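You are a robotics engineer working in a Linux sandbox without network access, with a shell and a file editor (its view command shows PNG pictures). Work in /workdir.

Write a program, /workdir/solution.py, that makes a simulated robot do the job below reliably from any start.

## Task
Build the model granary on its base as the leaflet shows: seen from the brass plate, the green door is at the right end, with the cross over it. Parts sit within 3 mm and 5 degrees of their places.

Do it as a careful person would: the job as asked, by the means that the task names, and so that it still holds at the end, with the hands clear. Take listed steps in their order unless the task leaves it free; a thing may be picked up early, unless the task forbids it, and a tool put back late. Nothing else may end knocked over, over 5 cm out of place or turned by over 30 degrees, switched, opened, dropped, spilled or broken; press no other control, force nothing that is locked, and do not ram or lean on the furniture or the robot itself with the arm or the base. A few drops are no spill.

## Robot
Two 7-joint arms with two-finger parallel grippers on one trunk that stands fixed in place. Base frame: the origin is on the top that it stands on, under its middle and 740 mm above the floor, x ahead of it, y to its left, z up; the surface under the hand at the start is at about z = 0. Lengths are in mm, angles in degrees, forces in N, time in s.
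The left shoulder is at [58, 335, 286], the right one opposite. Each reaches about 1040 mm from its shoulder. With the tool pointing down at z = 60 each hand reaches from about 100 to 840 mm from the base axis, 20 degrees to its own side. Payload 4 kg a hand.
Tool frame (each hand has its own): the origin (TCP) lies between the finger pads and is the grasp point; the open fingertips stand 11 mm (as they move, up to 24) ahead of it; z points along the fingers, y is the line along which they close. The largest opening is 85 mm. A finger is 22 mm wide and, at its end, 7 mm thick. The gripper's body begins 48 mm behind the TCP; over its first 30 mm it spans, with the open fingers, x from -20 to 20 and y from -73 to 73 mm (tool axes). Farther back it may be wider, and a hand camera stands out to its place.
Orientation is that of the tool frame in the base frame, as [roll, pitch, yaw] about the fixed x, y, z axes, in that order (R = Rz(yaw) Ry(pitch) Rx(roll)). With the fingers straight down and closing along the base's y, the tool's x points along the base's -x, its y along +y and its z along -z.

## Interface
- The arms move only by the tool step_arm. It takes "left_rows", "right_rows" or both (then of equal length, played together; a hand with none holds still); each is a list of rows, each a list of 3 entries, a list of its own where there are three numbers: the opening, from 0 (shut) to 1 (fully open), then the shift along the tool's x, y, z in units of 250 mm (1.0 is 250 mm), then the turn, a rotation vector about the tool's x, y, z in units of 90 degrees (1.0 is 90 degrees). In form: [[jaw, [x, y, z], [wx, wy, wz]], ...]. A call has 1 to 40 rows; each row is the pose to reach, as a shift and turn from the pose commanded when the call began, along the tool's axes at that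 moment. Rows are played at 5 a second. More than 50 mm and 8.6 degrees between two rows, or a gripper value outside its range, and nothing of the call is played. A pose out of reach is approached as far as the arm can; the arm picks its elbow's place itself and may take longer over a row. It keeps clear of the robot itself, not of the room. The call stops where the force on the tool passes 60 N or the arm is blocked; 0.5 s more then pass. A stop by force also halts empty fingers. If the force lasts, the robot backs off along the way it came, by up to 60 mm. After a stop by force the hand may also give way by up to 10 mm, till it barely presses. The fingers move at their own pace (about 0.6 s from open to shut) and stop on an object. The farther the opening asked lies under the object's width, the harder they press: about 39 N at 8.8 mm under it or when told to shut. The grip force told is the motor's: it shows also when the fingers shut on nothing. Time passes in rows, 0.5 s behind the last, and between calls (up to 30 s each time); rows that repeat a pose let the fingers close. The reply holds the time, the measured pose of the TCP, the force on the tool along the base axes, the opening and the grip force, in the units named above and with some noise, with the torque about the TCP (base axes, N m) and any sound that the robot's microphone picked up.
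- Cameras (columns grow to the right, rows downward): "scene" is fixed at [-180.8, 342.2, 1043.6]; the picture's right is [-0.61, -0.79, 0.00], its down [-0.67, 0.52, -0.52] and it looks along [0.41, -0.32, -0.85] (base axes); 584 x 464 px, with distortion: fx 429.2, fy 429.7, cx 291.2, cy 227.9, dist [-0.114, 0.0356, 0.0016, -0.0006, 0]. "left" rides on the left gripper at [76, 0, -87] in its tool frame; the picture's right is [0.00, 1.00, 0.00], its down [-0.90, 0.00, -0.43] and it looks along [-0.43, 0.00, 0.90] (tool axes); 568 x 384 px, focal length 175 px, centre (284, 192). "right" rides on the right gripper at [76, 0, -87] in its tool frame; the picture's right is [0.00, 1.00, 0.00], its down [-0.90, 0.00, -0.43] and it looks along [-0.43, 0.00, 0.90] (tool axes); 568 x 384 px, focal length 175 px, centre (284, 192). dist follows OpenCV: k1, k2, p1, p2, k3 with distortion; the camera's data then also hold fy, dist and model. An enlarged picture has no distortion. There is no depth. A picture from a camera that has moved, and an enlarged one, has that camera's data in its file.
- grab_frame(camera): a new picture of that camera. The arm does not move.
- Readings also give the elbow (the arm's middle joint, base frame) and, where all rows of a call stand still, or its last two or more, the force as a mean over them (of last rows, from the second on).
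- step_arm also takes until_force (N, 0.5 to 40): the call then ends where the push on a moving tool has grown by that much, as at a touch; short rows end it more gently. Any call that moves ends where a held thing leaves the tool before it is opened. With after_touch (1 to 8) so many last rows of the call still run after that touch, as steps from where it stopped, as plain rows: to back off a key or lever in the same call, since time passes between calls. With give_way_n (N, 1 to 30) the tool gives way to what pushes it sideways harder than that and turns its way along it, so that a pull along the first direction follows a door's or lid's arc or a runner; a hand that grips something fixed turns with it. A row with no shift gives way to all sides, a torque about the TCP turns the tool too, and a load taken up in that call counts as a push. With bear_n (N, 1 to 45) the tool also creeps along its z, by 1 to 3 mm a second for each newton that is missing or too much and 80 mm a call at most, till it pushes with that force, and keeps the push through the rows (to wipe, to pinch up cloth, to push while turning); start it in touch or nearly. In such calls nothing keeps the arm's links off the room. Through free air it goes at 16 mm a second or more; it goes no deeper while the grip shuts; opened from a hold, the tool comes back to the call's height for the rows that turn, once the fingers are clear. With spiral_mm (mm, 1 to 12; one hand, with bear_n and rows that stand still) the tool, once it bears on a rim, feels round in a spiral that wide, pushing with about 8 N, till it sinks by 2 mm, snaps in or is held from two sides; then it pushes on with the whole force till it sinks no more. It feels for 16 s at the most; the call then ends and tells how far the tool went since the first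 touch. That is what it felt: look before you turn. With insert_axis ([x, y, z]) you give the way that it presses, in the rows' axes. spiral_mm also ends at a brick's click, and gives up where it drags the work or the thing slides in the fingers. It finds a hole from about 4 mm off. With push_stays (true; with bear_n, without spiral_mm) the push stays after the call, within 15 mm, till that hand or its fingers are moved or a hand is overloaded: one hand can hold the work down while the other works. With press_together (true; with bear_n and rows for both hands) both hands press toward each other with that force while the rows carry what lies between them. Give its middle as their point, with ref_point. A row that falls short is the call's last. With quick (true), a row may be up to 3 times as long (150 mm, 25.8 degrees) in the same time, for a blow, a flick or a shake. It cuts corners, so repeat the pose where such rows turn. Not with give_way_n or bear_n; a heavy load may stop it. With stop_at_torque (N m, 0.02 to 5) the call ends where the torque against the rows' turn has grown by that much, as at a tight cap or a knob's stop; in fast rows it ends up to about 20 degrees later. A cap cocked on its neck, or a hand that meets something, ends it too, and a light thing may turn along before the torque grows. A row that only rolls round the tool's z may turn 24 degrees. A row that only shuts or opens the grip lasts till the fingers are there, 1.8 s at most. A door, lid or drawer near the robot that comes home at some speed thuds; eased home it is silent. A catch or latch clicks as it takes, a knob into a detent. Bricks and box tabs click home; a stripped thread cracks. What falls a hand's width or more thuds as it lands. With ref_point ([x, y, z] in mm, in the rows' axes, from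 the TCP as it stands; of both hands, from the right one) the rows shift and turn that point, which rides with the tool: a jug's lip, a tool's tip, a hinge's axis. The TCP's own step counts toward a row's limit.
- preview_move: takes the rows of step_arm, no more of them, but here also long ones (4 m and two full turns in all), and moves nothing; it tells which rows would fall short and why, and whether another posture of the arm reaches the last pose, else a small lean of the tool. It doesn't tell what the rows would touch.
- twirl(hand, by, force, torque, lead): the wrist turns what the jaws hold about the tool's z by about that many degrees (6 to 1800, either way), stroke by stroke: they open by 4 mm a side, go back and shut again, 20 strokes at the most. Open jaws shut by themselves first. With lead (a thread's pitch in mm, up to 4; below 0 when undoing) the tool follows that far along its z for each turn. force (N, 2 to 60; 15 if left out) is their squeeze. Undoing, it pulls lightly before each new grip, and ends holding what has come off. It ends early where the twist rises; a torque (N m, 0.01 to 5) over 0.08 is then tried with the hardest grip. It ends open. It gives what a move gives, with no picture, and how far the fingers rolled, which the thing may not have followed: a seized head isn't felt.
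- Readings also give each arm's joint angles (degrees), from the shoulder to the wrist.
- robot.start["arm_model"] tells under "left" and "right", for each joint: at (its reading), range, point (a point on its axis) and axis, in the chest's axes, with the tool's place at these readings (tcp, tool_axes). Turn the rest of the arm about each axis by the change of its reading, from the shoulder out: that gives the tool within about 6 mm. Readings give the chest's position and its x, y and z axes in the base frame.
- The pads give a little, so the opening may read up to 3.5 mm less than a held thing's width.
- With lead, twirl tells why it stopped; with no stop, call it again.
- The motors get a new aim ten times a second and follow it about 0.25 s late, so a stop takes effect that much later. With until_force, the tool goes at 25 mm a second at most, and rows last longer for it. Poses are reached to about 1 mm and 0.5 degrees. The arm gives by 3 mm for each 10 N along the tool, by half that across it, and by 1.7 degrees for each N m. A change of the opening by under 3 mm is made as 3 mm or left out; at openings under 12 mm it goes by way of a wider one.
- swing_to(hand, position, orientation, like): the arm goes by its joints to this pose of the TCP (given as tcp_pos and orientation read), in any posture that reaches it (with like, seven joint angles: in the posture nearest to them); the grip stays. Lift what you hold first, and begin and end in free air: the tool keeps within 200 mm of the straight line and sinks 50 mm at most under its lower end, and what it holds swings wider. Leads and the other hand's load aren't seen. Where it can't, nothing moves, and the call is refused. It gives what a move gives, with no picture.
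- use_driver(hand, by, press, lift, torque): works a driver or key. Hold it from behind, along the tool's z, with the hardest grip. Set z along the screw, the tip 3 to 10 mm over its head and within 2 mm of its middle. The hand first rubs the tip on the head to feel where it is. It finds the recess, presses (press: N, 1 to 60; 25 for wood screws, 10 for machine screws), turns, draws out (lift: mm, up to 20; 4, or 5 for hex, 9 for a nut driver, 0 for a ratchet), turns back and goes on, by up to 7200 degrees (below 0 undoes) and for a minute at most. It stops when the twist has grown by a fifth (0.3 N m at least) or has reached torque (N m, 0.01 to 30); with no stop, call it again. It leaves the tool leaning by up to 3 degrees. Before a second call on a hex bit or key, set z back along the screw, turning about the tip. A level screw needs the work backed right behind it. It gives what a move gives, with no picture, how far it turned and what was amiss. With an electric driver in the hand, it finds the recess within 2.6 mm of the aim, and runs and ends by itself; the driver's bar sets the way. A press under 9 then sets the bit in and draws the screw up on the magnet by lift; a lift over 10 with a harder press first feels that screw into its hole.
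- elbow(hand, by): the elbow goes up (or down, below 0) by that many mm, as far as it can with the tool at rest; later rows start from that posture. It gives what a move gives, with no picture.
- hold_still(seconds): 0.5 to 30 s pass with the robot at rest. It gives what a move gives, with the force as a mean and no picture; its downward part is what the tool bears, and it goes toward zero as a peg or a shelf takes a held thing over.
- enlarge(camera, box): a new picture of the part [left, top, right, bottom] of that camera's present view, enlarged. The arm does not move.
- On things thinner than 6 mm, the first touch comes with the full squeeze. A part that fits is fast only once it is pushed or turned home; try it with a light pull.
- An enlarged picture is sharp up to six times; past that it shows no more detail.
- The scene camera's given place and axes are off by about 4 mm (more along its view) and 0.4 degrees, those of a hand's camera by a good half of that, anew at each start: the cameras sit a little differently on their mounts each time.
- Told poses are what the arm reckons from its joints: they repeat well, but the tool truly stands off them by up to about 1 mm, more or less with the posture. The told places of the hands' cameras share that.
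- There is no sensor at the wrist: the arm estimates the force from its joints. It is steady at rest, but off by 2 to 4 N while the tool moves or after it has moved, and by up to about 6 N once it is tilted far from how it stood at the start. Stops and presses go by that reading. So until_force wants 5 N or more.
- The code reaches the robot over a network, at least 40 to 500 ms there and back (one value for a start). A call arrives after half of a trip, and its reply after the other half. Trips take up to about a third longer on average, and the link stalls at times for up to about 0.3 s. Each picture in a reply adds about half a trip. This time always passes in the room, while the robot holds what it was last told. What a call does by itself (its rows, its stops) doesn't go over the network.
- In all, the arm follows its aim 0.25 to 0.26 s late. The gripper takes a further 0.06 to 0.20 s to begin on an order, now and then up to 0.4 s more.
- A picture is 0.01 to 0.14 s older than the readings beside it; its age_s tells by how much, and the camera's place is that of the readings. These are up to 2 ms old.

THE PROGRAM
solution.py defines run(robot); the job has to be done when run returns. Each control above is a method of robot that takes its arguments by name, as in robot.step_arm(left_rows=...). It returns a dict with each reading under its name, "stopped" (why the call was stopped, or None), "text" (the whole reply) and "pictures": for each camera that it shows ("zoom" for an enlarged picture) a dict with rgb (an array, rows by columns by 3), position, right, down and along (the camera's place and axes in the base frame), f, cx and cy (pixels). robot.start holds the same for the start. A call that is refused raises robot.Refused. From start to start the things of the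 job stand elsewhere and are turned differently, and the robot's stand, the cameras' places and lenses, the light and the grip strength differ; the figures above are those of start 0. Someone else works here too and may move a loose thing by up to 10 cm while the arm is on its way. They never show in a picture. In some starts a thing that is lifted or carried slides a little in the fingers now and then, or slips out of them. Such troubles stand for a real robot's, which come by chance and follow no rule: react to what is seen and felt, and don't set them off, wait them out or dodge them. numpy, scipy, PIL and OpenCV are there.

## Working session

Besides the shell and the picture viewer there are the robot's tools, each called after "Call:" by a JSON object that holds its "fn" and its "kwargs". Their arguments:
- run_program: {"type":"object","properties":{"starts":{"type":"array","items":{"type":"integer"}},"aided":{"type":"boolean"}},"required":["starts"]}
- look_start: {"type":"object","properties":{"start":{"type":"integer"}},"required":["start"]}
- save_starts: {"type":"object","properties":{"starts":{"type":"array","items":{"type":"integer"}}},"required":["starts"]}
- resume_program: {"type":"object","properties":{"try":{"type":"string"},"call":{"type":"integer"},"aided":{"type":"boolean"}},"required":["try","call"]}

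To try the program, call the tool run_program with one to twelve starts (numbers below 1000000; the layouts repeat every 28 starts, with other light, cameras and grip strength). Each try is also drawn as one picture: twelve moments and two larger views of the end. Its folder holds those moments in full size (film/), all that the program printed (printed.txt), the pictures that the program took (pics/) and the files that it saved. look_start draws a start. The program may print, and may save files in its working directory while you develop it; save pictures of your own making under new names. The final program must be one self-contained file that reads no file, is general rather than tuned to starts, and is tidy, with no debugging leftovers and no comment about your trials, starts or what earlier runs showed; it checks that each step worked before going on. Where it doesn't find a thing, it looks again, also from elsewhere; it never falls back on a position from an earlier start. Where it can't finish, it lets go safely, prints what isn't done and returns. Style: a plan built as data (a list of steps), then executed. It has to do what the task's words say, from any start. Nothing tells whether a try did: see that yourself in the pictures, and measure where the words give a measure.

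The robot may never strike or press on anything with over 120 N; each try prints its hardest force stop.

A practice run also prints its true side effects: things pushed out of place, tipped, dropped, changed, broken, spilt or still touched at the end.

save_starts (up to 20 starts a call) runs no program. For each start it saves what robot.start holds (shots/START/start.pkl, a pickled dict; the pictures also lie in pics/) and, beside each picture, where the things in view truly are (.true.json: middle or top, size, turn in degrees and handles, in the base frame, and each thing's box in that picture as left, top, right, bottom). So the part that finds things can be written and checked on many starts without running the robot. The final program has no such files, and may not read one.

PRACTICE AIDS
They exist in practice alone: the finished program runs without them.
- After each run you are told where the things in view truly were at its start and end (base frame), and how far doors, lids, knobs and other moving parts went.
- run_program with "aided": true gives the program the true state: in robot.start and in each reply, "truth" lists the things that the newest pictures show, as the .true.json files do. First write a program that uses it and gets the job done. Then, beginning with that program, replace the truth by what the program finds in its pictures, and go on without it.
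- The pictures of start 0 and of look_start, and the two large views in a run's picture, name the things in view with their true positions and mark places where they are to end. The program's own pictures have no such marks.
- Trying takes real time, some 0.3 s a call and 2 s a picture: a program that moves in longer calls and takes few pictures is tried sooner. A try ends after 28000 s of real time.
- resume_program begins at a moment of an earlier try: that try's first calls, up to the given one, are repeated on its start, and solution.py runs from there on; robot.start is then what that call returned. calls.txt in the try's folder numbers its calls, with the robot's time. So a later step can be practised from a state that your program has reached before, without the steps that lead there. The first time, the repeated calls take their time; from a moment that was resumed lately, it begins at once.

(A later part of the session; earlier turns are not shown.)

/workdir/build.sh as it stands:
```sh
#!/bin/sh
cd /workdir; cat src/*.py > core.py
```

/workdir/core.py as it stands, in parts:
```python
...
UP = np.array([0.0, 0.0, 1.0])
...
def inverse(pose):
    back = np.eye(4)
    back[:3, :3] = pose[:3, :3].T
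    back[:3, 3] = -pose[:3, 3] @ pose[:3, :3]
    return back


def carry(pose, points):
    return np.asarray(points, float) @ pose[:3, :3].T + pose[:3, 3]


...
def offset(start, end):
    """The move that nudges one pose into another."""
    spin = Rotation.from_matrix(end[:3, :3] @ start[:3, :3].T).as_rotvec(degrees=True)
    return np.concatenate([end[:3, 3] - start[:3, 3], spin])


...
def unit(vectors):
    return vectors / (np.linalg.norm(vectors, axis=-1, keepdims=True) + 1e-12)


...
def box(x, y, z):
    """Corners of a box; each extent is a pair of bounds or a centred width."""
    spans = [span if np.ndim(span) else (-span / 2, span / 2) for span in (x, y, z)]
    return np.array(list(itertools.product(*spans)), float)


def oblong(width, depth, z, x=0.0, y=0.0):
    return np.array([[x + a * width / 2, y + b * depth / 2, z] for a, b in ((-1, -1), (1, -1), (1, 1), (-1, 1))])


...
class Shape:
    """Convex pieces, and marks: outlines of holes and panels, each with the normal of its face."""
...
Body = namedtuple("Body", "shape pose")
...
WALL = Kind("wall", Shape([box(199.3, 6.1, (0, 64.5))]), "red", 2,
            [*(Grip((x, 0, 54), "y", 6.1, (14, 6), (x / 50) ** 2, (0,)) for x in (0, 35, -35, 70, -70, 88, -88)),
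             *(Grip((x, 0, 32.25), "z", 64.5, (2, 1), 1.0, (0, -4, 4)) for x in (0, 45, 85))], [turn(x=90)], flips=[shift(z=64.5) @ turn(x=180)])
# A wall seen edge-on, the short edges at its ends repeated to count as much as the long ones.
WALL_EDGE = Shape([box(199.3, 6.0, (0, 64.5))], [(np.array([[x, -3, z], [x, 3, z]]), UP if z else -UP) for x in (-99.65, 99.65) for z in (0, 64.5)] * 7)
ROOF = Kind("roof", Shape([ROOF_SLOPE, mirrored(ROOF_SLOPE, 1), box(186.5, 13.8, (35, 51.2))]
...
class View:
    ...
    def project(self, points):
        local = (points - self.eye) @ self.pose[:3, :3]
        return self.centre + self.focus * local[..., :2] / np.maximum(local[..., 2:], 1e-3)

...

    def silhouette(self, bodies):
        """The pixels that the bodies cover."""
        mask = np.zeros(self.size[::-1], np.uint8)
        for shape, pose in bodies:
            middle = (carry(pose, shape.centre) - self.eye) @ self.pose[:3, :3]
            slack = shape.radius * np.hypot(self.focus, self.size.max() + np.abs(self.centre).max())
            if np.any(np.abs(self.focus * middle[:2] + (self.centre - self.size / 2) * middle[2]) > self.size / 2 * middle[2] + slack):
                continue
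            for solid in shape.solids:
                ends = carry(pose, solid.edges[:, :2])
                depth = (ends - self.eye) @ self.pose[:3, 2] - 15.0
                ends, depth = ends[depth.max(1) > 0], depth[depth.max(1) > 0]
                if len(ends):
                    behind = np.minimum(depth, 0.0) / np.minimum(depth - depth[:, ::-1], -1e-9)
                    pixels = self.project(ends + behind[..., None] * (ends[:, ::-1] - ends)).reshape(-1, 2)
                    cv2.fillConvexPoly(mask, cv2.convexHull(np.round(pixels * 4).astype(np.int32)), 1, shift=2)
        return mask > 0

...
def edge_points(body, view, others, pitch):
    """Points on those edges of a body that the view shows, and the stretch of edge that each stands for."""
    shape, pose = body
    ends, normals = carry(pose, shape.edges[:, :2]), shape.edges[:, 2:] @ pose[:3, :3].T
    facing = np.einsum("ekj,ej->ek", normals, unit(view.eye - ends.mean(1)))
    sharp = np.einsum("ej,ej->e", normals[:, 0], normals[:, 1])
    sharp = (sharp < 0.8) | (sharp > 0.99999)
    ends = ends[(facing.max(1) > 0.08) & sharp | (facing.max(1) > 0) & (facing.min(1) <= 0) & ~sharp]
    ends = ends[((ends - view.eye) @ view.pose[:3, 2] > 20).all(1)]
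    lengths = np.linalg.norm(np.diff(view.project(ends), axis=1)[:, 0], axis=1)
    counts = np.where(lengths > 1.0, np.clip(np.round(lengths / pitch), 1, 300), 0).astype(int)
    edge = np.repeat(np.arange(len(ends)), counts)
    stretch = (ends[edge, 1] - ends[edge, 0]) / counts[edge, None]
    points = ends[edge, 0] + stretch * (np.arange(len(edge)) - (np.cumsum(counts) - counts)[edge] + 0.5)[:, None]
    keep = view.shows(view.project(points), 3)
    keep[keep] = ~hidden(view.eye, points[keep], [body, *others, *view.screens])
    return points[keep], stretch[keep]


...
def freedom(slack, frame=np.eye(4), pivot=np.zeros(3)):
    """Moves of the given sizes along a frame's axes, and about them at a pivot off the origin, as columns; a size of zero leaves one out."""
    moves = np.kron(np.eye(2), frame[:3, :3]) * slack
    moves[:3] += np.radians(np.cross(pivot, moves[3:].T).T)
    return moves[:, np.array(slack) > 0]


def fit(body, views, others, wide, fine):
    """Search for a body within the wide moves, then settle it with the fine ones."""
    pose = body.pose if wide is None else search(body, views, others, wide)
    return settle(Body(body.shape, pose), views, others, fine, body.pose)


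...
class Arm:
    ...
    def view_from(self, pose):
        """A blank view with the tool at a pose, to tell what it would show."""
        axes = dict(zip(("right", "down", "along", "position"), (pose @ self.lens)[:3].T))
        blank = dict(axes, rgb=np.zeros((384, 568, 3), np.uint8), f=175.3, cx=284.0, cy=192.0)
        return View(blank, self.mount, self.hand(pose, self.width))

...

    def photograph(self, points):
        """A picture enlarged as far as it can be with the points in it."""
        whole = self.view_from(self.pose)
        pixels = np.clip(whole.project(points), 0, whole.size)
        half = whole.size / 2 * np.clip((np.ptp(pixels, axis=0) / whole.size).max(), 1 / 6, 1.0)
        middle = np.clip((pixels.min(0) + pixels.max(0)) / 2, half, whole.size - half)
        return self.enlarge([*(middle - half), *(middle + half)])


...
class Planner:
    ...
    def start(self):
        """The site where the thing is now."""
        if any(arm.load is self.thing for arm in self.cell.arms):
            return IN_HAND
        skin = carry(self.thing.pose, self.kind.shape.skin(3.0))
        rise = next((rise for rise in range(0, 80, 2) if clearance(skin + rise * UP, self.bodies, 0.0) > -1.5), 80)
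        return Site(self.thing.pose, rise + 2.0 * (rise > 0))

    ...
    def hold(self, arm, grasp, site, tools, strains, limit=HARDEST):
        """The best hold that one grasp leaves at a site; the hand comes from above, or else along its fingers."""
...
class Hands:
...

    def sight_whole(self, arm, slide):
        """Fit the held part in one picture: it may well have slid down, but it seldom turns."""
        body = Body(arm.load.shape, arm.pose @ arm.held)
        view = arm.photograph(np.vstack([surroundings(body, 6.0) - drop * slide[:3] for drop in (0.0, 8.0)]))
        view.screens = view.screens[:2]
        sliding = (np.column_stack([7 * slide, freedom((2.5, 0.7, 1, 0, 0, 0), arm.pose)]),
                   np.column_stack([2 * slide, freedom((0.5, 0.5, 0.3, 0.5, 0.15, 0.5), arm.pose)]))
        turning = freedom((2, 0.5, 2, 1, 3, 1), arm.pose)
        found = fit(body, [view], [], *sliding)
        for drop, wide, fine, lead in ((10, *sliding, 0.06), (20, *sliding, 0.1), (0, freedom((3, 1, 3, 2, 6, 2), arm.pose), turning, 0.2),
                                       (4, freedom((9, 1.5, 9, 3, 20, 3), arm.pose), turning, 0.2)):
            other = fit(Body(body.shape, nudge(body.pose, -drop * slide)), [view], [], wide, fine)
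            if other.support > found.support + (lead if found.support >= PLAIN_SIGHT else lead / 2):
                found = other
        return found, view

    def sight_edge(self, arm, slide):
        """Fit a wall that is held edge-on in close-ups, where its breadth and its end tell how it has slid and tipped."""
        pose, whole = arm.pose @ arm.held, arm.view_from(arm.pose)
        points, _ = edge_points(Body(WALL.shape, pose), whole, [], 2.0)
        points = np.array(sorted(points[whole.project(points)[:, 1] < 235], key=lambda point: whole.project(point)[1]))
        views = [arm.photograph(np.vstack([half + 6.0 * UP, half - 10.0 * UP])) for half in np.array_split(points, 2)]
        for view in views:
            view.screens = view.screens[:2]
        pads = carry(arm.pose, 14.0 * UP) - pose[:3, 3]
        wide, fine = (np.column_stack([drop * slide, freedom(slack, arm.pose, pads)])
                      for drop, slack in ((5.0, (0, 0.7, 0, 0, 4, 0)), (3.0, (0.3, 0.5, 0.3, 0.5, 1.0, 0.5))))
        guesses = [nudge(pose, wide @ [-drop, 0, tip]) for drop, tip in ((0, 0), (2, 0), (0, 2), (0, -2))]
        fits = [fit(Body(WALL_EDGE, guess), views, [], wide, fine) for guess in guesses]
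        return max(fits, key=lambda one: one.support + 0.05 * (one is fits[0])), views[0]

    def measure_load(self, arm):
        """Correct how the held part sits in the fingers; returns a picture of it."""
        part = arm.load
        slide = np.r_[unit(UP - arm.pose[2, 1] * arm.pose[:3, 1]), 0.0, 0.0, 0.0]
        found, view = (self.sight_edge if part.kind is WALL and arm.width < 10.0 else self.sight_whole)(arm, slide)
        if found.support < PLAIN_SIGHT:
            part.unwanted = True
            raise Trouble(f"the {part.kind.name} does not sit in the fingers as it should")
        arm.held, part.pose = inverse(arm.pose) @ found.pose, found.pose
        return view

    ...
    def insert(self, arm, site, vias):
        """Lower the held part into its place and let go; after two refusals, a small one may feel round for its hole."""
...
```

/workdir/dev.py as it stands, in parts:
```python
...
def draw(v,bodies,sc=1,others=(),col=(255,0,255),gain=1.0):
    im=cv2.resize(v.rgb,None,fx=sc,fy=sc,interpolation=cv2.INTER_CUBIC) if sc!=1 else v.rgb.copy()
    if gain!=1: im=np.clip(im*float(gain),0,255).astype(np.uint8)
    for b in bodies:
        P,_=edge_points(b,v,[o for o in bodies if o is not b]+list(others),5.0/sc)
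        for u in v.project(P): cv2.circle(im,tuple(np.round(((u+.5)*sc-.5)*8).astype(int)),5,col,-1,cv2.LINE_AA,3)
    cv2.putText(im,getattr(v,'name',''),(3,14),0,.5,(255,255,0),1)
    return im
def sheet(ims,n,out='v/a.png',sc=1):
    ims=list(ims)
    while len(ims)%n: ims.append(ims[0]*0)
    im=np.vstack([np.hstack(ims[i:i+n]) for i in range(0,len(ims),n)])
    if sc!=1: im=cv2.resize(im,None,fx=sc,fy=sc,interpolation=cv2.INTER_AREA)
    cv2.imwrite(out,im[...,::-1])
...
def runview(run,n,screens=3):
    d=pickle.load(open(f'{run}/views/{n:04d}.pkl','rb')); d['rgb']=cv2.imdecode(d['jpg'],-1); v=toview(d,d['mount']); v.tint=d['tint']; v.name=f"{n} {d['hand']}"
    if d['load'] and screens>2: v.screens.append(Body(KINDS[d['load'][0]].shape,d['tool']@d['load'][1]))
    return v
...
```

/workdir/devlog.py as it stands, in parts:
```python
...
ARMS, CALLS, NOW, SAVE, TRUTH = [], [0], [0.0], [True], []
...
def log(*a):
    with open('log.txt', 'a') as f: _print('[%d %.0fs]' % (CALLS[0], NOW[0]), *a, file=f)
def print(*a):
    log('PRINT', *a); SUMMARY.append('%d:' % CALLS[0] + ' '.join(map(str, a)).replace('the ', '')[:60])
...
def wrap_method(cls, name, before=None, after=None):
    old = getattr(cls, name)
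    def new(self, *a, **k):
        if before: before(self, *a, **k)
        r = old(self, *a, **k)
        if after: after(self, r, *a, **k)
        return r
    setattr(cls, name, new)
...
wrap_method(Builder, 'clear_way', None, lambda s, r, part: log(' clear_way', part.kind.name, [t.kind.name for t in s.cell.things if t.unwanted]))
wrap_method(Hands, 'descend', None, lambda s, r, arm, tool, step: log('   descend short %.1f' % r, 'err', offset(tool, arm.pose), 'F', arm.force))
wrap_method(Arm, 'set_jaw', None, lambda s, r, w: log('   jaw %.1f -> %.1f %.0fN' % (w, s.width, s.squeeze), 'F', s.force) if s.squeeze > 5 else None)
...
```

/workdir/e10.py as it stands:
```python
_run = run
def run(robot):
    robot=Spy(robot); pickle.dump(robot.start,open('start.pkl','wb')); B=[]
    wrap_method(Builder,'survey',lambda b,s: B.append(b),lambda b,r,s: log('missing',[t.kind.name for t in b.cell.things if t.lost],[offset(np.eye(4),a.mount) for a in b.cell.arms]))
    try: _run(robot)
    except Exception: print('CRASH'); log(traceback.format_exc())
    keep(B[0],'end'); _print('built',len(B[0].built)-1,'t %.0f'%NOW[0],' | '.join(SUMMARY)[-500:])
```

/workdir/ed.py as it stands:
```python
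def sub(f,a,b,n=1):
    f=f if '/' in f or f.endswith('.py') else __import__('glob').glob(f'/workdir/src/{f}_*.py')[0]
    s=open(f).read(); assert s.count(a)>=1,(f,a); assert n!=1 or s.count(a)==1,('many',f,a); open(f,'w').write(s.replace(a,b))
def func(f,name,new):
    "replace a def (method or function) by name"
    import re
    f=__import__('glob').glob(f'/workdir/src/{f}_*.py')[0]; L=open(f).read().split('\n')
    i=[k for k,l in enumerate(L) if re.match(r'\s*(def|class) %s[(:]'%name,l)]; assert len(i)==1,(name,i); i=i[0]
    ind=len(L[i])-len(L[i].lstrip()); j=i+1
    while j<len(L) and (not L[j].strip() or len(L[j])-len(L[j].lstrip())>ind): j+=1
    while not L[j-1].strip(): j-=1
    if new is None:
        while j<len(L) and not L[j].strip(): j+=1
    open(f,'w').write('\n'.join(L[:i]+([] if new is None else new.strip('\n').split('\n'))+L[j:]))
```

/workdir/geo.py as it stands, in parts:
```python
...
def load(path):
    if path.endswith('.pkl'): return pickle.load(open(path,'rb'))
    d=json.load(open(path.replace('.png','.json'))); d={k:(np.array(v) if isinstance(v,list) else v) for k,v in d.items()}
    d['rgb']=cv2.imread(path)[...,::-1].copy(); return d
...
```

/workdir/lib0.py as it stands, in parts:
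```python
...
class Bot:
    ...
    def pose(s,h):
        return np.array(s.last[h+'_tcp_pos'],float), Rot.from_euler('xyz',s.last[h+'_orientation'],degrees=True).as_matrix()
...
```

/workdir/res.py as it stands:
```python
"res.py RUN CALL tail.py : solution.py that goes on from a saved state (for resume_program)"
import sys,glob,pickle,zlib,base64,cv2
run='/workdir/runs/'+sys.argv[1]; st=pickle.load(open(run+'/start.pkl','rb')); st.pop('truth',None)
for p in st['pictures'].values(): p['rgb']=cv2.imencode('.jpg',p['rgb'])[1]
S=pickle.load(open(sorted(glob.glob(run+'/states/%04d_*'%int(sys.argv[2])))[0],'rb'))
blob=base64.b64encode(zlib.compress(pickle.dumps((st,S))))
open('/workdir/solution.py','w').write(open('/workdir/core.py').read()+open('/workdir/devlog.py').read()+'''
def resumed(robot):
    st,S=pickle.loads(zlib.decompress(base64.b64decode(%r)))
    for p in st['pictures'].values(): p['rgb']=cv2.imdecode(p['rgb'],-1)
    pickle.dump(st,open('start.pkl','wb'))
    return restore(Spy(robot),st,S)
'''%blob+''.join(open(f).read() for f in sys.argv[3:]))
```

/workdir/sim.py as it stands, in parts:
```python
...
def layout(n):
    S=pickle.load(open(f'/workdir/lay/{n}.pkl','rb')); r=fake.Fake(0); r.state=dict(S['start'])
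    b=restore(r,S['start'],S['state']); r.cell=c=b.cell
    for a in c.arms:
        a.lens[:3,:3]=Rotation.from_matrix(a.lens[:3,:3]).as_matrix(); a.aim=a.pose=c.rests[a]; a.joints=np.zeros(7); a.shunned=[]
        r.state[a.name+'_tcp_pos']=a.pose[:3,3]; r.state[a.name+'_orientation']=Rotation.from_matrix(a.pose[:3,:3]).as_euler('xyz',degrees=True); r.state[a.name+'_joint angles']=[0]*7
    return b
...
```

Call:
{"fn": "resume_program", "kwargs": {"try": "023_start27", "call": 750, "aided": true}}

```text
start 27: the program crashed; ended at 1060 s after 41 calls; force stops 0; side effects: hg wall1 is still touched; picture: runs/025_start27/film.png
truly, at the start (base frame, mm): granary base middle [595.0, -81.0, 11.0], turned -8.0 degrees; granary pillar middle [411.0, 25.0, 39.0], turned 117.0 degrees; pillar capstone middle [143.0, -242.0, 6.0], turned -35.0 degrees; granary pillar middle [273.0, 42.0, 39.0], turned -30.0 degrees; pillar capstone middle [167.0, 175.0, 6.0], turned -113.0 degrees; granary pillar middle [343.0, 43.0, 39.0], turned 47.0 degrees; pillar capstone middle [326.0, -204.0, 6.0], turned -80.0 degrees; granary pillar middle [607.0, 38.0, 39.0], turned 95.0 degrees; pillar capstone middle [218.0, -1.0, 6.0], turned -96.0 degrees; granary pillar middle [517.0, -256.0, 39.0], turned -106.0 degrees; pillar capstone middle [613.0, 107.0, 6.0], turned 26.0 degrees; granary pillar middle [399.0, -22.0, 39.0], turned 133.0 degrees; pillar capstone middle [98.0, 98.0, 6.0], turned 105.0 degrees; granary floor middle [905.0, -321.0, 19.0], turned 69.0 degrees; door gable middle [846.0, -1.0, 59.0], turned 179.0 degrees; plain gable middle [902.0, -2.0, 59.0], turned -1.0 degrees
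truly, at the end (base frame, mm): granary base middle [595.0, -81.0, 11.0], turned -8.0 degrees; granary pillar middle [600.0, -51.0, 50.0], turned 82.0 degrees; pillar capstone middle [669.0, -120.0, 73.0], turned -148.0 degrees; granary pillar middle [676.0, -62.0, 50.0], turned -98.0 degrees; pillar capstone middle [600.0, -52.0, 73.0], turned 0.0 degrees; granary pillar middle [669.0, -120.0, 50.0], turned -98.0 degrees; pillar capstone middle [513.0, -99.0, 73.0], turned -47.0 degrees; granary pillar middle [522.0, -40.0, 50.0], turned 82.0 degrees; pillar capstone middle [591.0, -110.0, 73.0], turned -29.0 degrees; granary pillar middle [591.0, -110.0, 50.0], turned -8.0 degrees; granary pillar middle [514.0, -99.0, 50.0], turned -8.0 degrees; granary floor middle [595.0, -81.0, 97.0], turned 172.0 degrees; door gable middle [698.0, -95.0, 133.0], turned -8.0 degrees; plain gable middle [492.0, -66.0, 133.0], turned 172.0 degrees; roof cross middle [705.0, 36.0, 30.0], turned 9.0 degrees; roof pinnacle middle [624.0, -275.0, 27.0], turned 164.0 degrees
picked 751 shift [ 0.41 -0.31 -1.27] turn [ 0.08  0.83 -0.08] scene pitch -0.1 su 0.91
hover 757 shift [ 0.55 -0.34 -4.6 ] turn [ 0.19  0.91 -0.03] scene pitch -0.3 su 0.82
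after 767 shift [ 0.74 -0.36 -8.02] turn [ 0.3  -0.1  -0.08] scene pitch -3.6 su 0.85
after 773 shift [  1.84  -0.39 -11.41] turn [0.29 7.25 0.17] scene pitch 0.9 su 0.82
after 779 shift [ 1.99 -0.23 -6.16] turn [0.23 7.57 0.3 ] scene pitch 6.8 su 0.81
Traceback (most recent call last):
  File "solution.py", line 2363, in run
    if b.put(step): _print('in'); break
       ~~~~~^^^^^^
  File "solution.py", line 2297, in new
    r = old(self, *a, **k)
  File "solution.py", line 2157, in put
    return self.seat(part, leg.put, step) if leg.put.site is site else self.hands.set_down(part, leg.put)
           ~~~~~~~~~^^^^^^^^^^^^^^^^^^^^^
  File "solution.py", line 2297, in new
    r = old(self, *a, **k)
  File "solution.py", line 2187, in seat
    self.hands.insert(arm, site, step.vias)
    ~~~~~~~~~~~~~~~~~^^^^^^^^^^^^^^^^^^^^^^
  File "solution.py", line 1986, in insert
    entered = self.goes_in(arm, target, max(site.rise - 14.0, -0.3), 1.2, vias)
  File "solution.py", line 1973, in goes_in
    if self.descend(arm, shift(z=height) @ target @ inverse(arm.held), step, vias) or height > 0.0:
       ~~~~~~~~~~~~^^^^^^^^^^^^^^^^^^^^^^^^^^^^^^^^^^^^^^^^^^^^^^^^^^^^^^^^^^^^^^^
  File "solution.py", line 2298, in new
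    if after: after(self, r, *a, **k)
              ~~~~~^^^^^^^^^^^^^^^^^^
TypeError: <lambda>() takes 5 positional arguments but 6 were given
```

```bash
cd /workdir; python res.py 023_start20 622 e13.py
```

```text
(no output)
```

Call:
{"fn": "resume_program", "kwargs": {"try": "023_start20", "call": 622, "aided": true}}

```text
start 20: the program crashed; ended at 780 s after 38 calls; force stops 0; side effects: hg wall1 is still touched; picture: runs/026_start20/film.png
truly, at the start (base frame, mm): granary base middle [272.0, -241.0, 11.0], turned -98.0 degrees; granary pillar middle [121.0, -91.0, 39.0], turned -70.0 degrees; pillar capstone middle [322.0, 174.0, 6.0], turned 137.0 degrees; granary pillar middle [463.0, -181.0, 39.0], turned 84.0 degrees; pillar capstone middle [329.0, 284.0, 6.0], turned -166.0 degrees; granary pillar middle [188.0, 179.0, 39.0], turned 118.0 degrees; pillar capstone middle [327.0, -54.0, 6.0], turned 64.0 degrees; granary pillar middle [380.0, 159.0, 39.0], turned -63.0 degrees; pillar capstone middle [359.0, 14.0, 6.0], turned -5.0 degrees; granary pillar middle [132.0, 246.0, 39.0], turned 82.0 degrees; pillar capstone middle [357.0, 84.0, 6.0], turned -47.0 degrees; granary pillar middle [398.0, -225.0, 39.0], turned -175.0 degrees; pillar capstone middle [408.0, 252.0, 6.0], turned -96.0 degrees; granary floor middle [8.0, -519.0, 19.0], turned 91.0 degrees; door gable middle [296.0, -555.0, 59.0], turned 64.0 degrees; plain gable middle [271.0, -605.0, 59.0], turned -116.0 degrees
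truly, at the end (base frame, mm): granary base middle [272.0, -241.0, 11.0], turned -98.0 degrees; granary pillar middle [255.0, -160.0, 50.0], turned -9.0 degrees; pillar capstone middle [301.0, -245.0, 73.0], turned -36.0 degrees; granary pillar middle [244.0, -237.0, 50.0], turned 81.0 degrees; pillar capstone middle [289.0, -323.0, 73.0], turned 6.0 degrees; pillar capstone middle [255.0, -160.0, 73.0], turned -111.0 degrees; granary pillar middle [301.0, -245.0, 50.0], turned 172.0 degrees; pillar capstone middle [312.0, -169.0, 73.0], turned 91.0 degrees; granary pillar middle [290.0, -323.0, 50.0], turned 82.0 degrees; pillar capstone middle [244.0, -238.0, 73.0], turned -86.0 degrees; granary pillar middle [312.0, -169.0, 50.0], turned 82.0 degrees; pillar capstone middle [231.0, -315.0, 73.0], turned -13.0 degrees; granary floor middle [272.0, -241.0, 97.0], turned -98.0 degrees; door gable middle [258.0, -344.0, 133.0], turned -98.0 degrees; plain gable middle [287.0, -139.0, 133.0], turned 82.0 degrees; roof cross middle [461.0, -359.0, 30.0], turned -22.0 degrees
picked 623 shift [-0.02  0.05  0.32] turn [-0.03 -0.3   0.07] scene pitch 3.9 su 0.18
hover 630 shift [ 0.06 -0.08  0.28] turn [-0.04 -0.23 -0.16] scene pitch 0.9 su 0.39
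after 636 shift [ 0.13 -0.04  4.66] turn [-0.08 -7.01 -0.02] scene pitch -8.0 su 0.25
after 642 shift [-0.53  0.14  2.36] turn [-0.17  0.61  0.13] scene pitch 1.8 su 0.39
after 648 shift [-0.68  0.13  1.36] turn [-0.23  6.88  0.16] scene pitch 6.7 su 0.36
Traceback (most recent call last):
  File "solution.py", line 2363, in run
    if b.put(step): _print('in'); break
       ~~~~~^^^^^^
  File "solution.py", line 2297, in new
    r = old(self, *a, **k)
  File "solution.py", line 2157, in put
    return self.seat(part, leg.put, step) if leg.put.site is site else self.hands.set_down(part, leg.put)
           ~~~~~~~~~^^^^^^^^^^^^^^^^^^^^^
  File "solution.py", line 2297, in new
    r = old(self, *a, **k)
  File "solution.py", line 2187, in seat
    self.hands.insert(arm, site, step.vias)
    ~~~~~~~~~~~~~~~~~^^^^^^^^^^^^^^^^^^^^^^
  File "solution.py", line 1986, in insert
    entered = self.goes_in(arm, target, max(site.rise - 14.0, -0.3), 1.2, vias)
  File "solution.py", line 1973, in goes_in
    if self.descend(arm, shift(z=height) @ target @ inverse(arm.held), step, vias) or height > 0.0:
       ~~~~~~~~~~~~^^^^^^^^^^^^^^^^^^^^^^^^^^^^^^^^^^^^^^^^^^^^^^^^^^^^^^^^^^^^^^^
  File "solution.py", line 2298, in new
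    if after: after(self, r, *a, **k)
              ~~~~~^^^^^^^^^^^^^^^^^^
TypeError: <lambda>() takes 5 positional arguments but 6 were given
```

```bash
cd /workdir; export OMP_NUM_THREADS=1; sed -i 's/lambda s, r, arm, tool, step: log/lambda s, r, arm, tool, step, *a: log/' devlog.py; cat > t55.py <<'E'
from dev import *
ims=[]
for run,ids in (('runs/025_start27',(0,4)),('runs/026_start20',(4,8))):
    F=pickle.load(open(run+'/fits.pkl','rb'))
    for i in ids:
        f=max(F[i:i+4],key=lambda f:f['support']+.05*(f is F[i])); print([round(g['support'],2) for g in F[i:i+4]])
        ims+=[draw(runview(run,n,2),[Body(WALL.shape,f['pose'])],gain=1.4)[:,150:420] for n in f['views']]
sheet(ims,4)
E
python t55.py
```

```text
[np.float64(0.82), np.float64(0.84), np.float64(0.84), np.float64(0.58)]
[np.float64(0.83), np.float64(0.84), np.float64(0.83), np.float64(0.66)]
[np.float64(0.88), np.float64(0.55), np.float64(0.58), np.float64(0.84)]
[np.float64(0.76), np.float64(0.41), np.float64(0.25), np.float64(0.85)]
```

View /workdir/v/a.png

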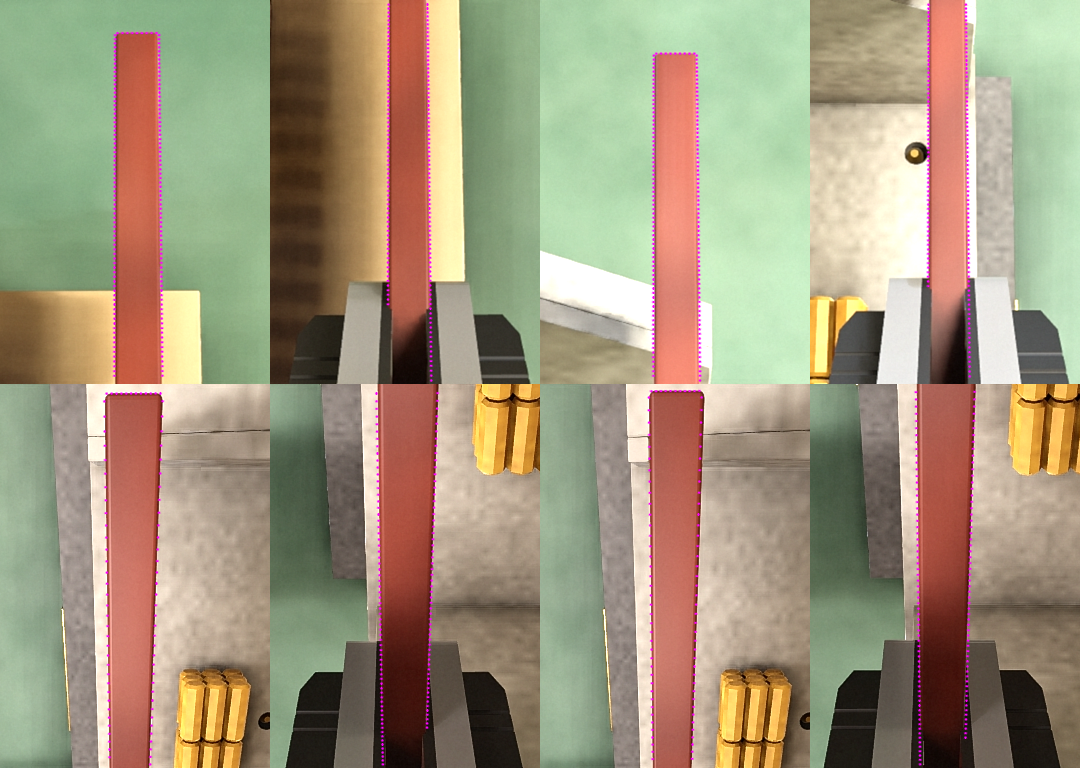

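```bash
cd /workdir; export OMP_NUM_THREADS=1; cat > t56.py <<'E'
from dev import *
import sys
for th in (6.0,5.9):
  E=Shape([box(199.3, th, (0, 64.5))], [(np.array([[x, -2.5, z], [x, 2.5, z]]), UP if z else -UP) for x in (-99.65, 99.65) for z in (0, 64.5)] * 7)
  for run in ('runs/025_start27','runs/026_start20'):
    F=pickle.load(open(run+'/fits.pkl','rb')); H=H0=None
    for i in range(0,20,4):
        V=[runview(run,n,2) for n in F[i]['views']]; T=V[0].tool
        if H is None: H=H0=V[0].d['load'][1]
        P=T@H; pads=carry(T,14*UP)-P[:3,3]; fr=lambda *s: freedom(s,P,pads)
        A=fit(Body(E,P),V,[],fr(.7,.7,8,0,0,0),fr(.7,.5,6,.2,.1,.5))
        B=fit(Body(E,P),V,[],fr(.7,.7,0,0,10,0),fr(.7,.5,.2,.2,6,.5))
        C=fit(Body(E,max(A,B,key=lambda f:f.support).pose),V,[],None,fr(.7,.5,10,.2,10,.5))
        f=max((A,0),(B,.005),(C,.04),key=lambda p:p[0].support-p[1])[0]; H=inverse(T)@f.pose; P0=T@H0; p=carry(T,14*UP)
        print(th,run[-2:],' | '.join('%s x%.1f z%.1f p%.1f %.3f'%('*' if g is f else ' ',*((carry(g.pose@inverse(P0),p)-p)@P0[:3,:3])[[0,2]],offset(P0,g.pose)[3:]@T[:3,1],g.support) for g in (A,B,C)))
E
python t56.py
```

```text
6.0 27   x1.0 z-0.5 p0.0 0.830 |   x0.6 z-0.0 p0.0 0.802 | * x1.4 z-3.9 p1.8 0.875
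6.0 27 * x1.6 z-7.4 p1.8 0.867 |   x1.7 z-4.0 p-0.3 0.851 |   x1.7 z-6.7 p1.3 0.866
6.0 27   x1.3 z-11.9 p1.8 0.843 | * x1.3 z-7.5 p-0.9 0.868 |   x1.3 z-6.9 p-1.3 0.868
6.0 27   x1.2 z-10.5 p-0.9 0.596 |   x1.8 z-7.6 p3.3 0.814 | * x1.7 z-5.4 p1.8 0.861
6.0 27   x1.7 z-3.3 p1.8 0.554 | * x2.2 z-5.5 p7.0 0.853 |   x2.2 z-5.0 p6.9 0.849
6.0 20 * x0.1 z-0.1 p0.0 0.912 |   x0.0 z-0.0 p-0.1 0.909 |   x0.1 z-0.5 p0.3 0.913
6.0 20 * x0.0 z0.2 p0.0 0.893 |   x0.1 z-0.1 p-0.3 0.860 |   x0.0 z0.3 p-0.0 0.897
6.0 20 * x0.5 z-1.6 p-0.0 0.909 |   x0.3 z0.2 p-1.7 0.903 |   x0.4 z-0.5 p-1.1 0.901
6.0 20   x-0.5 z2.5 p0.0 0.907 | * x0.4 z-1.6 p3.8 0.919 |   x0.0 z0.0 p2.5 0.932
6.0 20   x-0.1 z4.2 p3.8 0.684 | * x0.3 z-1.8 p9.2 0.886 |   x-0.3 z0.2 p7.8 0.898
5.9 27 * x0.5 z0.1 p0.0 0.880 |   x0.4 z-0.0 p0.2 0.879 |   x0.7 z-1.0 p0.6 0.893
5.9 27 * x0.6 z-3.3 p0.0 0.870 |   x0.8 z-0.0 p-2.1 0.837 |   x0.6 z-3.8 p0.3 0.869
5.9 27   x0.0 z-7.5 p-0.0 0.861 | * x0.4 z-3.4 p-2.7 0.868 |   x0.4 z-3.6 p-2.6 0.870
5.9 27   x0.4 z-0.9 p-2.7 0.482 | * x0.7 z-3.6 p1.8 0.812 |   x0.7 z-3.1 p1.5 0.811
5.9 27   x0.6 z-1.9 p1.8 0.537 | * x1.0 z-3.7 p7.2 0.812 |   x1.0 z-3.2 p7.0 0.811
5.9 20 * x-0.1 z1.0 p0.0 0.911 |   x0.1 z0.0 p0.9 0.911 |   x0.0 z0.5 p0.5 0.911
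5.9 20 * x-0.1 z1.4 p0.0 0.880 |   x-0.1 z1.0 p-2.7 0.832 |   x-0.1 z1.2 p0.1 0.878
5.9 20   x0.4 z-0.4 p-0.0 0.893 | * x0.2 z1.4 p-1.6 0.901 |   x0.2 z1.2 p-1.5 0.902
5.9 20   x-0.7 z3.9 p-1.6 0.877 | * x-0.1 z1.3 p2.4 0.932 |   x-0.2 z1.6 p2.1 0.938
5.9 20   x-0.5 z5.8 p2.4 0.687 | * x-0.4 z1.0 p7.8 0.910 |   x-0.6 z1.7 p7.2 0.907
```

```bash
cd /workdir; export OMP_NUM_THREADS=1; cat > /tmp/p.py <<'E'
import sys; sys.path.insert(0,'/workdir')
from ed import *
sub('c','''WALL_EDGE = Shape([box(199.3, 6.0, (0, 64.5))], [(np.array([[x, -3, z], [x, 3, z]]), UP if z else -UP) for x in (-99.65, 99.65) for z in (0, 64.5)] * 7)''',
'''WALL_EDGE = Shape([box(199.3, 5.92, (0, 64.5))],
                  [(np.array([[x, -2.5, z], [x, 2.5, z]]), UP if z else -UP) for x in (-99.65, 99.65) for z in (0, 64.5)] * 7)''')
func('k','sight_edge','''
    def sight_edge(self, arm):
        """Fit a wall that is held edge-on in close-ups, where its breadth and its end tell whether it has slid, tipped or both."""
        pose, whole = arm.pose @ arm.held, arm.view_from(arm.pose)
        points, _ = edge_points(Body(WALL.shape, pose), whole, [], 2.0)
        rows = whole.project(points)[:, 1]
        halves = np.array_split(points[np.argsort(rows)[:np.sum(rows < 235)]], 2)
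        views = [arm.photograph(np.vstack([half + 8.0 * UP, half - 12.0 * UP]), margin=6.0) for half in halves]
        for view in views:
            view.screens = view.screens[:2]

        def fitted(start, wide, fine):
            pads = carry(arm.pose, 14.0 * UP) - start[:3, 3]
            return fit(Body(WALL_EDGE, start), views, [], freedom(wide, start, pads), freedom(fine, start, pads))

        slid_down = fitted(pose, (0.7, 0.7, 10, 0, 0, 0), (0.7, 0.5, 6, 0.2, 0.1, 0.5))
        tipped = fitted(pose, (0.7, 0.7, 0, 0, 12, 0), (0.7, 0.5, 0.2, 0.2, 6, 0.5))
        found = tipped if tipped.support > slid_down.support + 0.005 else slid_down
        both = fitted(found.pose, (0.7, 0.7, 3, 0, 3, 0), (0.7, 0.5, 10, 0.2, 10, 0.5))
        return both if both.support > found.support + 0.04 else found, views[0]
''')
sub('k','def sight_whole(self, arm, slide):','def sight_whole(self, arm):')
sub('k','''        body = Body(arm.load.shape, arm.pose @ arm.held)
''','''        body = Body(arm.load.shape, arm.pose @ arm.held)
        slide = np.r_[unit(UP - arm.pose[2, 1] * arm.pose[:3, 1]), 0.0, 0.0, 0.0]
''')
sub('k','''        slide = np.r_[unit(UP - arm.pose[2, 1] * arm.pose[:3, 1]), 0.0, 0.0, 0.0]
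        found, view = (self.sight_edge if part.kind is WALL and arm.width < 10.0 else self.sight_whole)(arm, slide)''','''        found, view = (self.sight_edge if part.kind is WALL and arm.width < 10.0 else self.sight_whole)(arm)''')
sub('f','''    def photograph(self, points):
        """A picture enlarged as far as it can be with the points in it."""''','''    def photograph(self, points, margin=0.0):
        """A picture enlarged as far as it can be with the points, and a margin of pixels, in it."""''')
sub('f','np.clip((np.ptp(pixels, axis=0) / whole.size).max()','np.clip(((np.ptp(pixels, axis=0) + 2 * margin) / whole.size).max()')
E
python /tmp/p.py; sh build.sh; cat > t57.py <<'E'
from sim import *
b=layout(0); arm=b.cell.arms[0]; arm.width=6.1; out=[]
for g in WALL.grasps:
    if g.width<10:
        v=arm.view_from(arm.pose); p,_=edge_points(Body(WALL.shape,arm.pose@inverse(g.tool)),v,[],2.); r=v.project(p)[:,1]
        if (r<235).sum()<40 or r.min()<8: out.append('x%d t%d n%d top%d'%(carry(g.tool,24*UP)[0],np.degrees(np.arctan2(g.tool[0,2],-g.tool[2,2])).round(),(r<235).sum(),r.min() if len(r) else -1))
print(len(out),len([g for g in WALL.grasps if g.width<10]),'; '.join(out[::4]))
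E
python t57.py
```

```text
45 149 x3 t40 n198 top3; x39 t20 n0 top277; x35 t0 n220 top6; x30 t-20 n220 top3; x71 t20 n0 top253; x70 t0 n328 top4; x68 t-20 n234 top4; x92 t20 n0 top251; x88 t0 n320 top3; x83 t-20 n244 top4; x82 t-120 n33 top207; x-90 t-30 n37 top206
```

```bash
cd /workdir; export OMP_NUM_THREADS=1; cat > /tmp/p.py <<'E'
import sys; sys.path.insert(0,'/workdir')
from ed import *
sub('d','''                ends = carry(pose, solid.edges[:, :2])
                depth = (ends - self.eye) @ self.pose[:3, 2] - 15.0
                ends, depth = ends[depth.max(1) > 0], depth[depth.max(1) > 0]
                if len(ends):
                    behind = np.minimum(depth, 0.0) / np.minimum(depth - depth[:, ::-1], -1e-9)
                    pixels = self.project(ends + behind[..., None] * (ends[:, ::-1] - ends)).reshape(-1, 2)
                    cv2''','''                pixels = self.project(self.ahead(carry(pose, solid.edges[:, :2]))).reshape(-1, 2)
                if len(pixels):
                    cv2''')
sub('d','''    def silhouette(self''','''    def ahead(self, ends):
        """Those parts of some edges that lie well ahead of the camera."""
        depth = (ends - self.eye) @ self.pose[:3, 2] - 20.0
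        ends, depth = ends[depth.max(1) > 0], depth[depth.max(1) > 0]
        behind = np.minimum(depth, 0.0) / np.minimum(depth - depth[:, ::-1], -1e-9)
        return ends + behind[..., None] * (ends[:, ::-1] - ends)

    def silhouette(self''')
sub('d','''    ends = ends[(facing.max(1) > 0.08) & sharp | (facing.max(1) > 0) & (facing.min(1) <= 0) & ~sharp]
    ends = ends[((ends - view.eye) @ view.pose[:3, 2] > 20).all(1)]
''','''    ends = view.ahead(ends[(facing.max(1) > 0.08) & sharp | (facing.max(1) > 0) & (facing.min(1) <= 0) & ~sharp])
''')
sub('k','''        points, _ = edge_points(Body(WALL.shape, pose), whole, [], 2.0)
''','''        points = np.vstack([edge_points(Body(WALL.shape, pose), whole, [], 2.0)[0], carry(arm.pose, oblong(22, 6, 24))])
''')
E
python /tmp/p.py; sh build.sh; python t57.py | cut -c1-300; cat > inj.py <<'E'

# ---- dev only: forced drops
import random, hashlib
CHANCE = dict(pillar=.1, capstone=.12, floor=.4, wall=.4, roof=.4, cross=.5, pinnacle=.5, **{'door gable': .4, 'plain gable': .4})
class Dropper:
    def __init__(s, r):
        s.r, s.start, s.Refused, s.left = r, r.start, r.Refused, {}
        s.dice = random.Random(hashlib.md5(r.start['pictures']['scene']['rgb'][::50, ::50].tobytes()).hexdigest()); s.done = set()
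        def picked(h, r_, part, hold):
            s.left[hold.arm.name] = None
            if id(part) not in s.done and s.dice.random() < CHANCE[part.kind.name]: s.left[hold.arm.name] = s.dice.uniform(5, 420)
            s.done.add(id(part))
        wrap_method(Hands, 'pick', None, picked)
    def __getattr__(s, n): return getattr(s.r, n)
    def step_arm(s, **k):
        for arm in ARMS:
            rows = k.get(arm.name + '_rows')
            if rows and arm.load and s.left.get(arm.name) and len(k) == 1:
                way = np.cumsum(np.linalg.norm(np.diff([[0, 0, 0]] + [r[1] for r in rows], axis=0), axis=1)) * 250
                if way[-1] < s.left[arm.name]: s.left[arm.name] -= way[-1]; continue
                n = int(np.searchsorted(way, s.left[arm.name])); s.left[arm.name] = None; wide = min(1, (arm.width + 7) / 85)
                rows = rows[:n + 2]; log('   FORCED DROP')
                s.r.step_arm(**{arm.name + '_rows': rows[:n] + [[wide, *r[1:]] for r in rows[n:] + rows[-1:]]}); CALLS[0] += 1
                rep = s.r.step_arm(**{arm.name + '_rows': [[rows[0][0], [0, 0, 0], [0, 0, 0]]]})
                if rep[arm.name + '_gripper_width'] < arm.width - 3: rep['stopped'] = 'the held thing left the tool'
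                else: rep['stopped'] = 'caught again'
                return rep
        return s.r.step_arm(**k)
_plain = run
def run(robot): _plain(Dropper(robot))
E
sed -i "s/' | '.join(SUMMARY)\[-500:\]/' | '.join(dict.fromkeys(s.replace('slipped out of fingers','slip') for s in SUMMARY))[-600:]/" e10.py; cat core.py devlog.py e10.py inj.py > solution.py; tar czf bak/027.tgz src
```

```text
41 149 x3 t40 n198 top3; x36 t10 n242 top5; x33 t-10 n214 top3; x74 t20 n346 top6; x70 t0 n320 top4; x65 t-20 n236 top3; x92 t20 n384 top3; x88 t0 n320 top3; x83 t-20 n244 top4; x82 t-120 n33 top207; x-90 t-30 n37 top206
```

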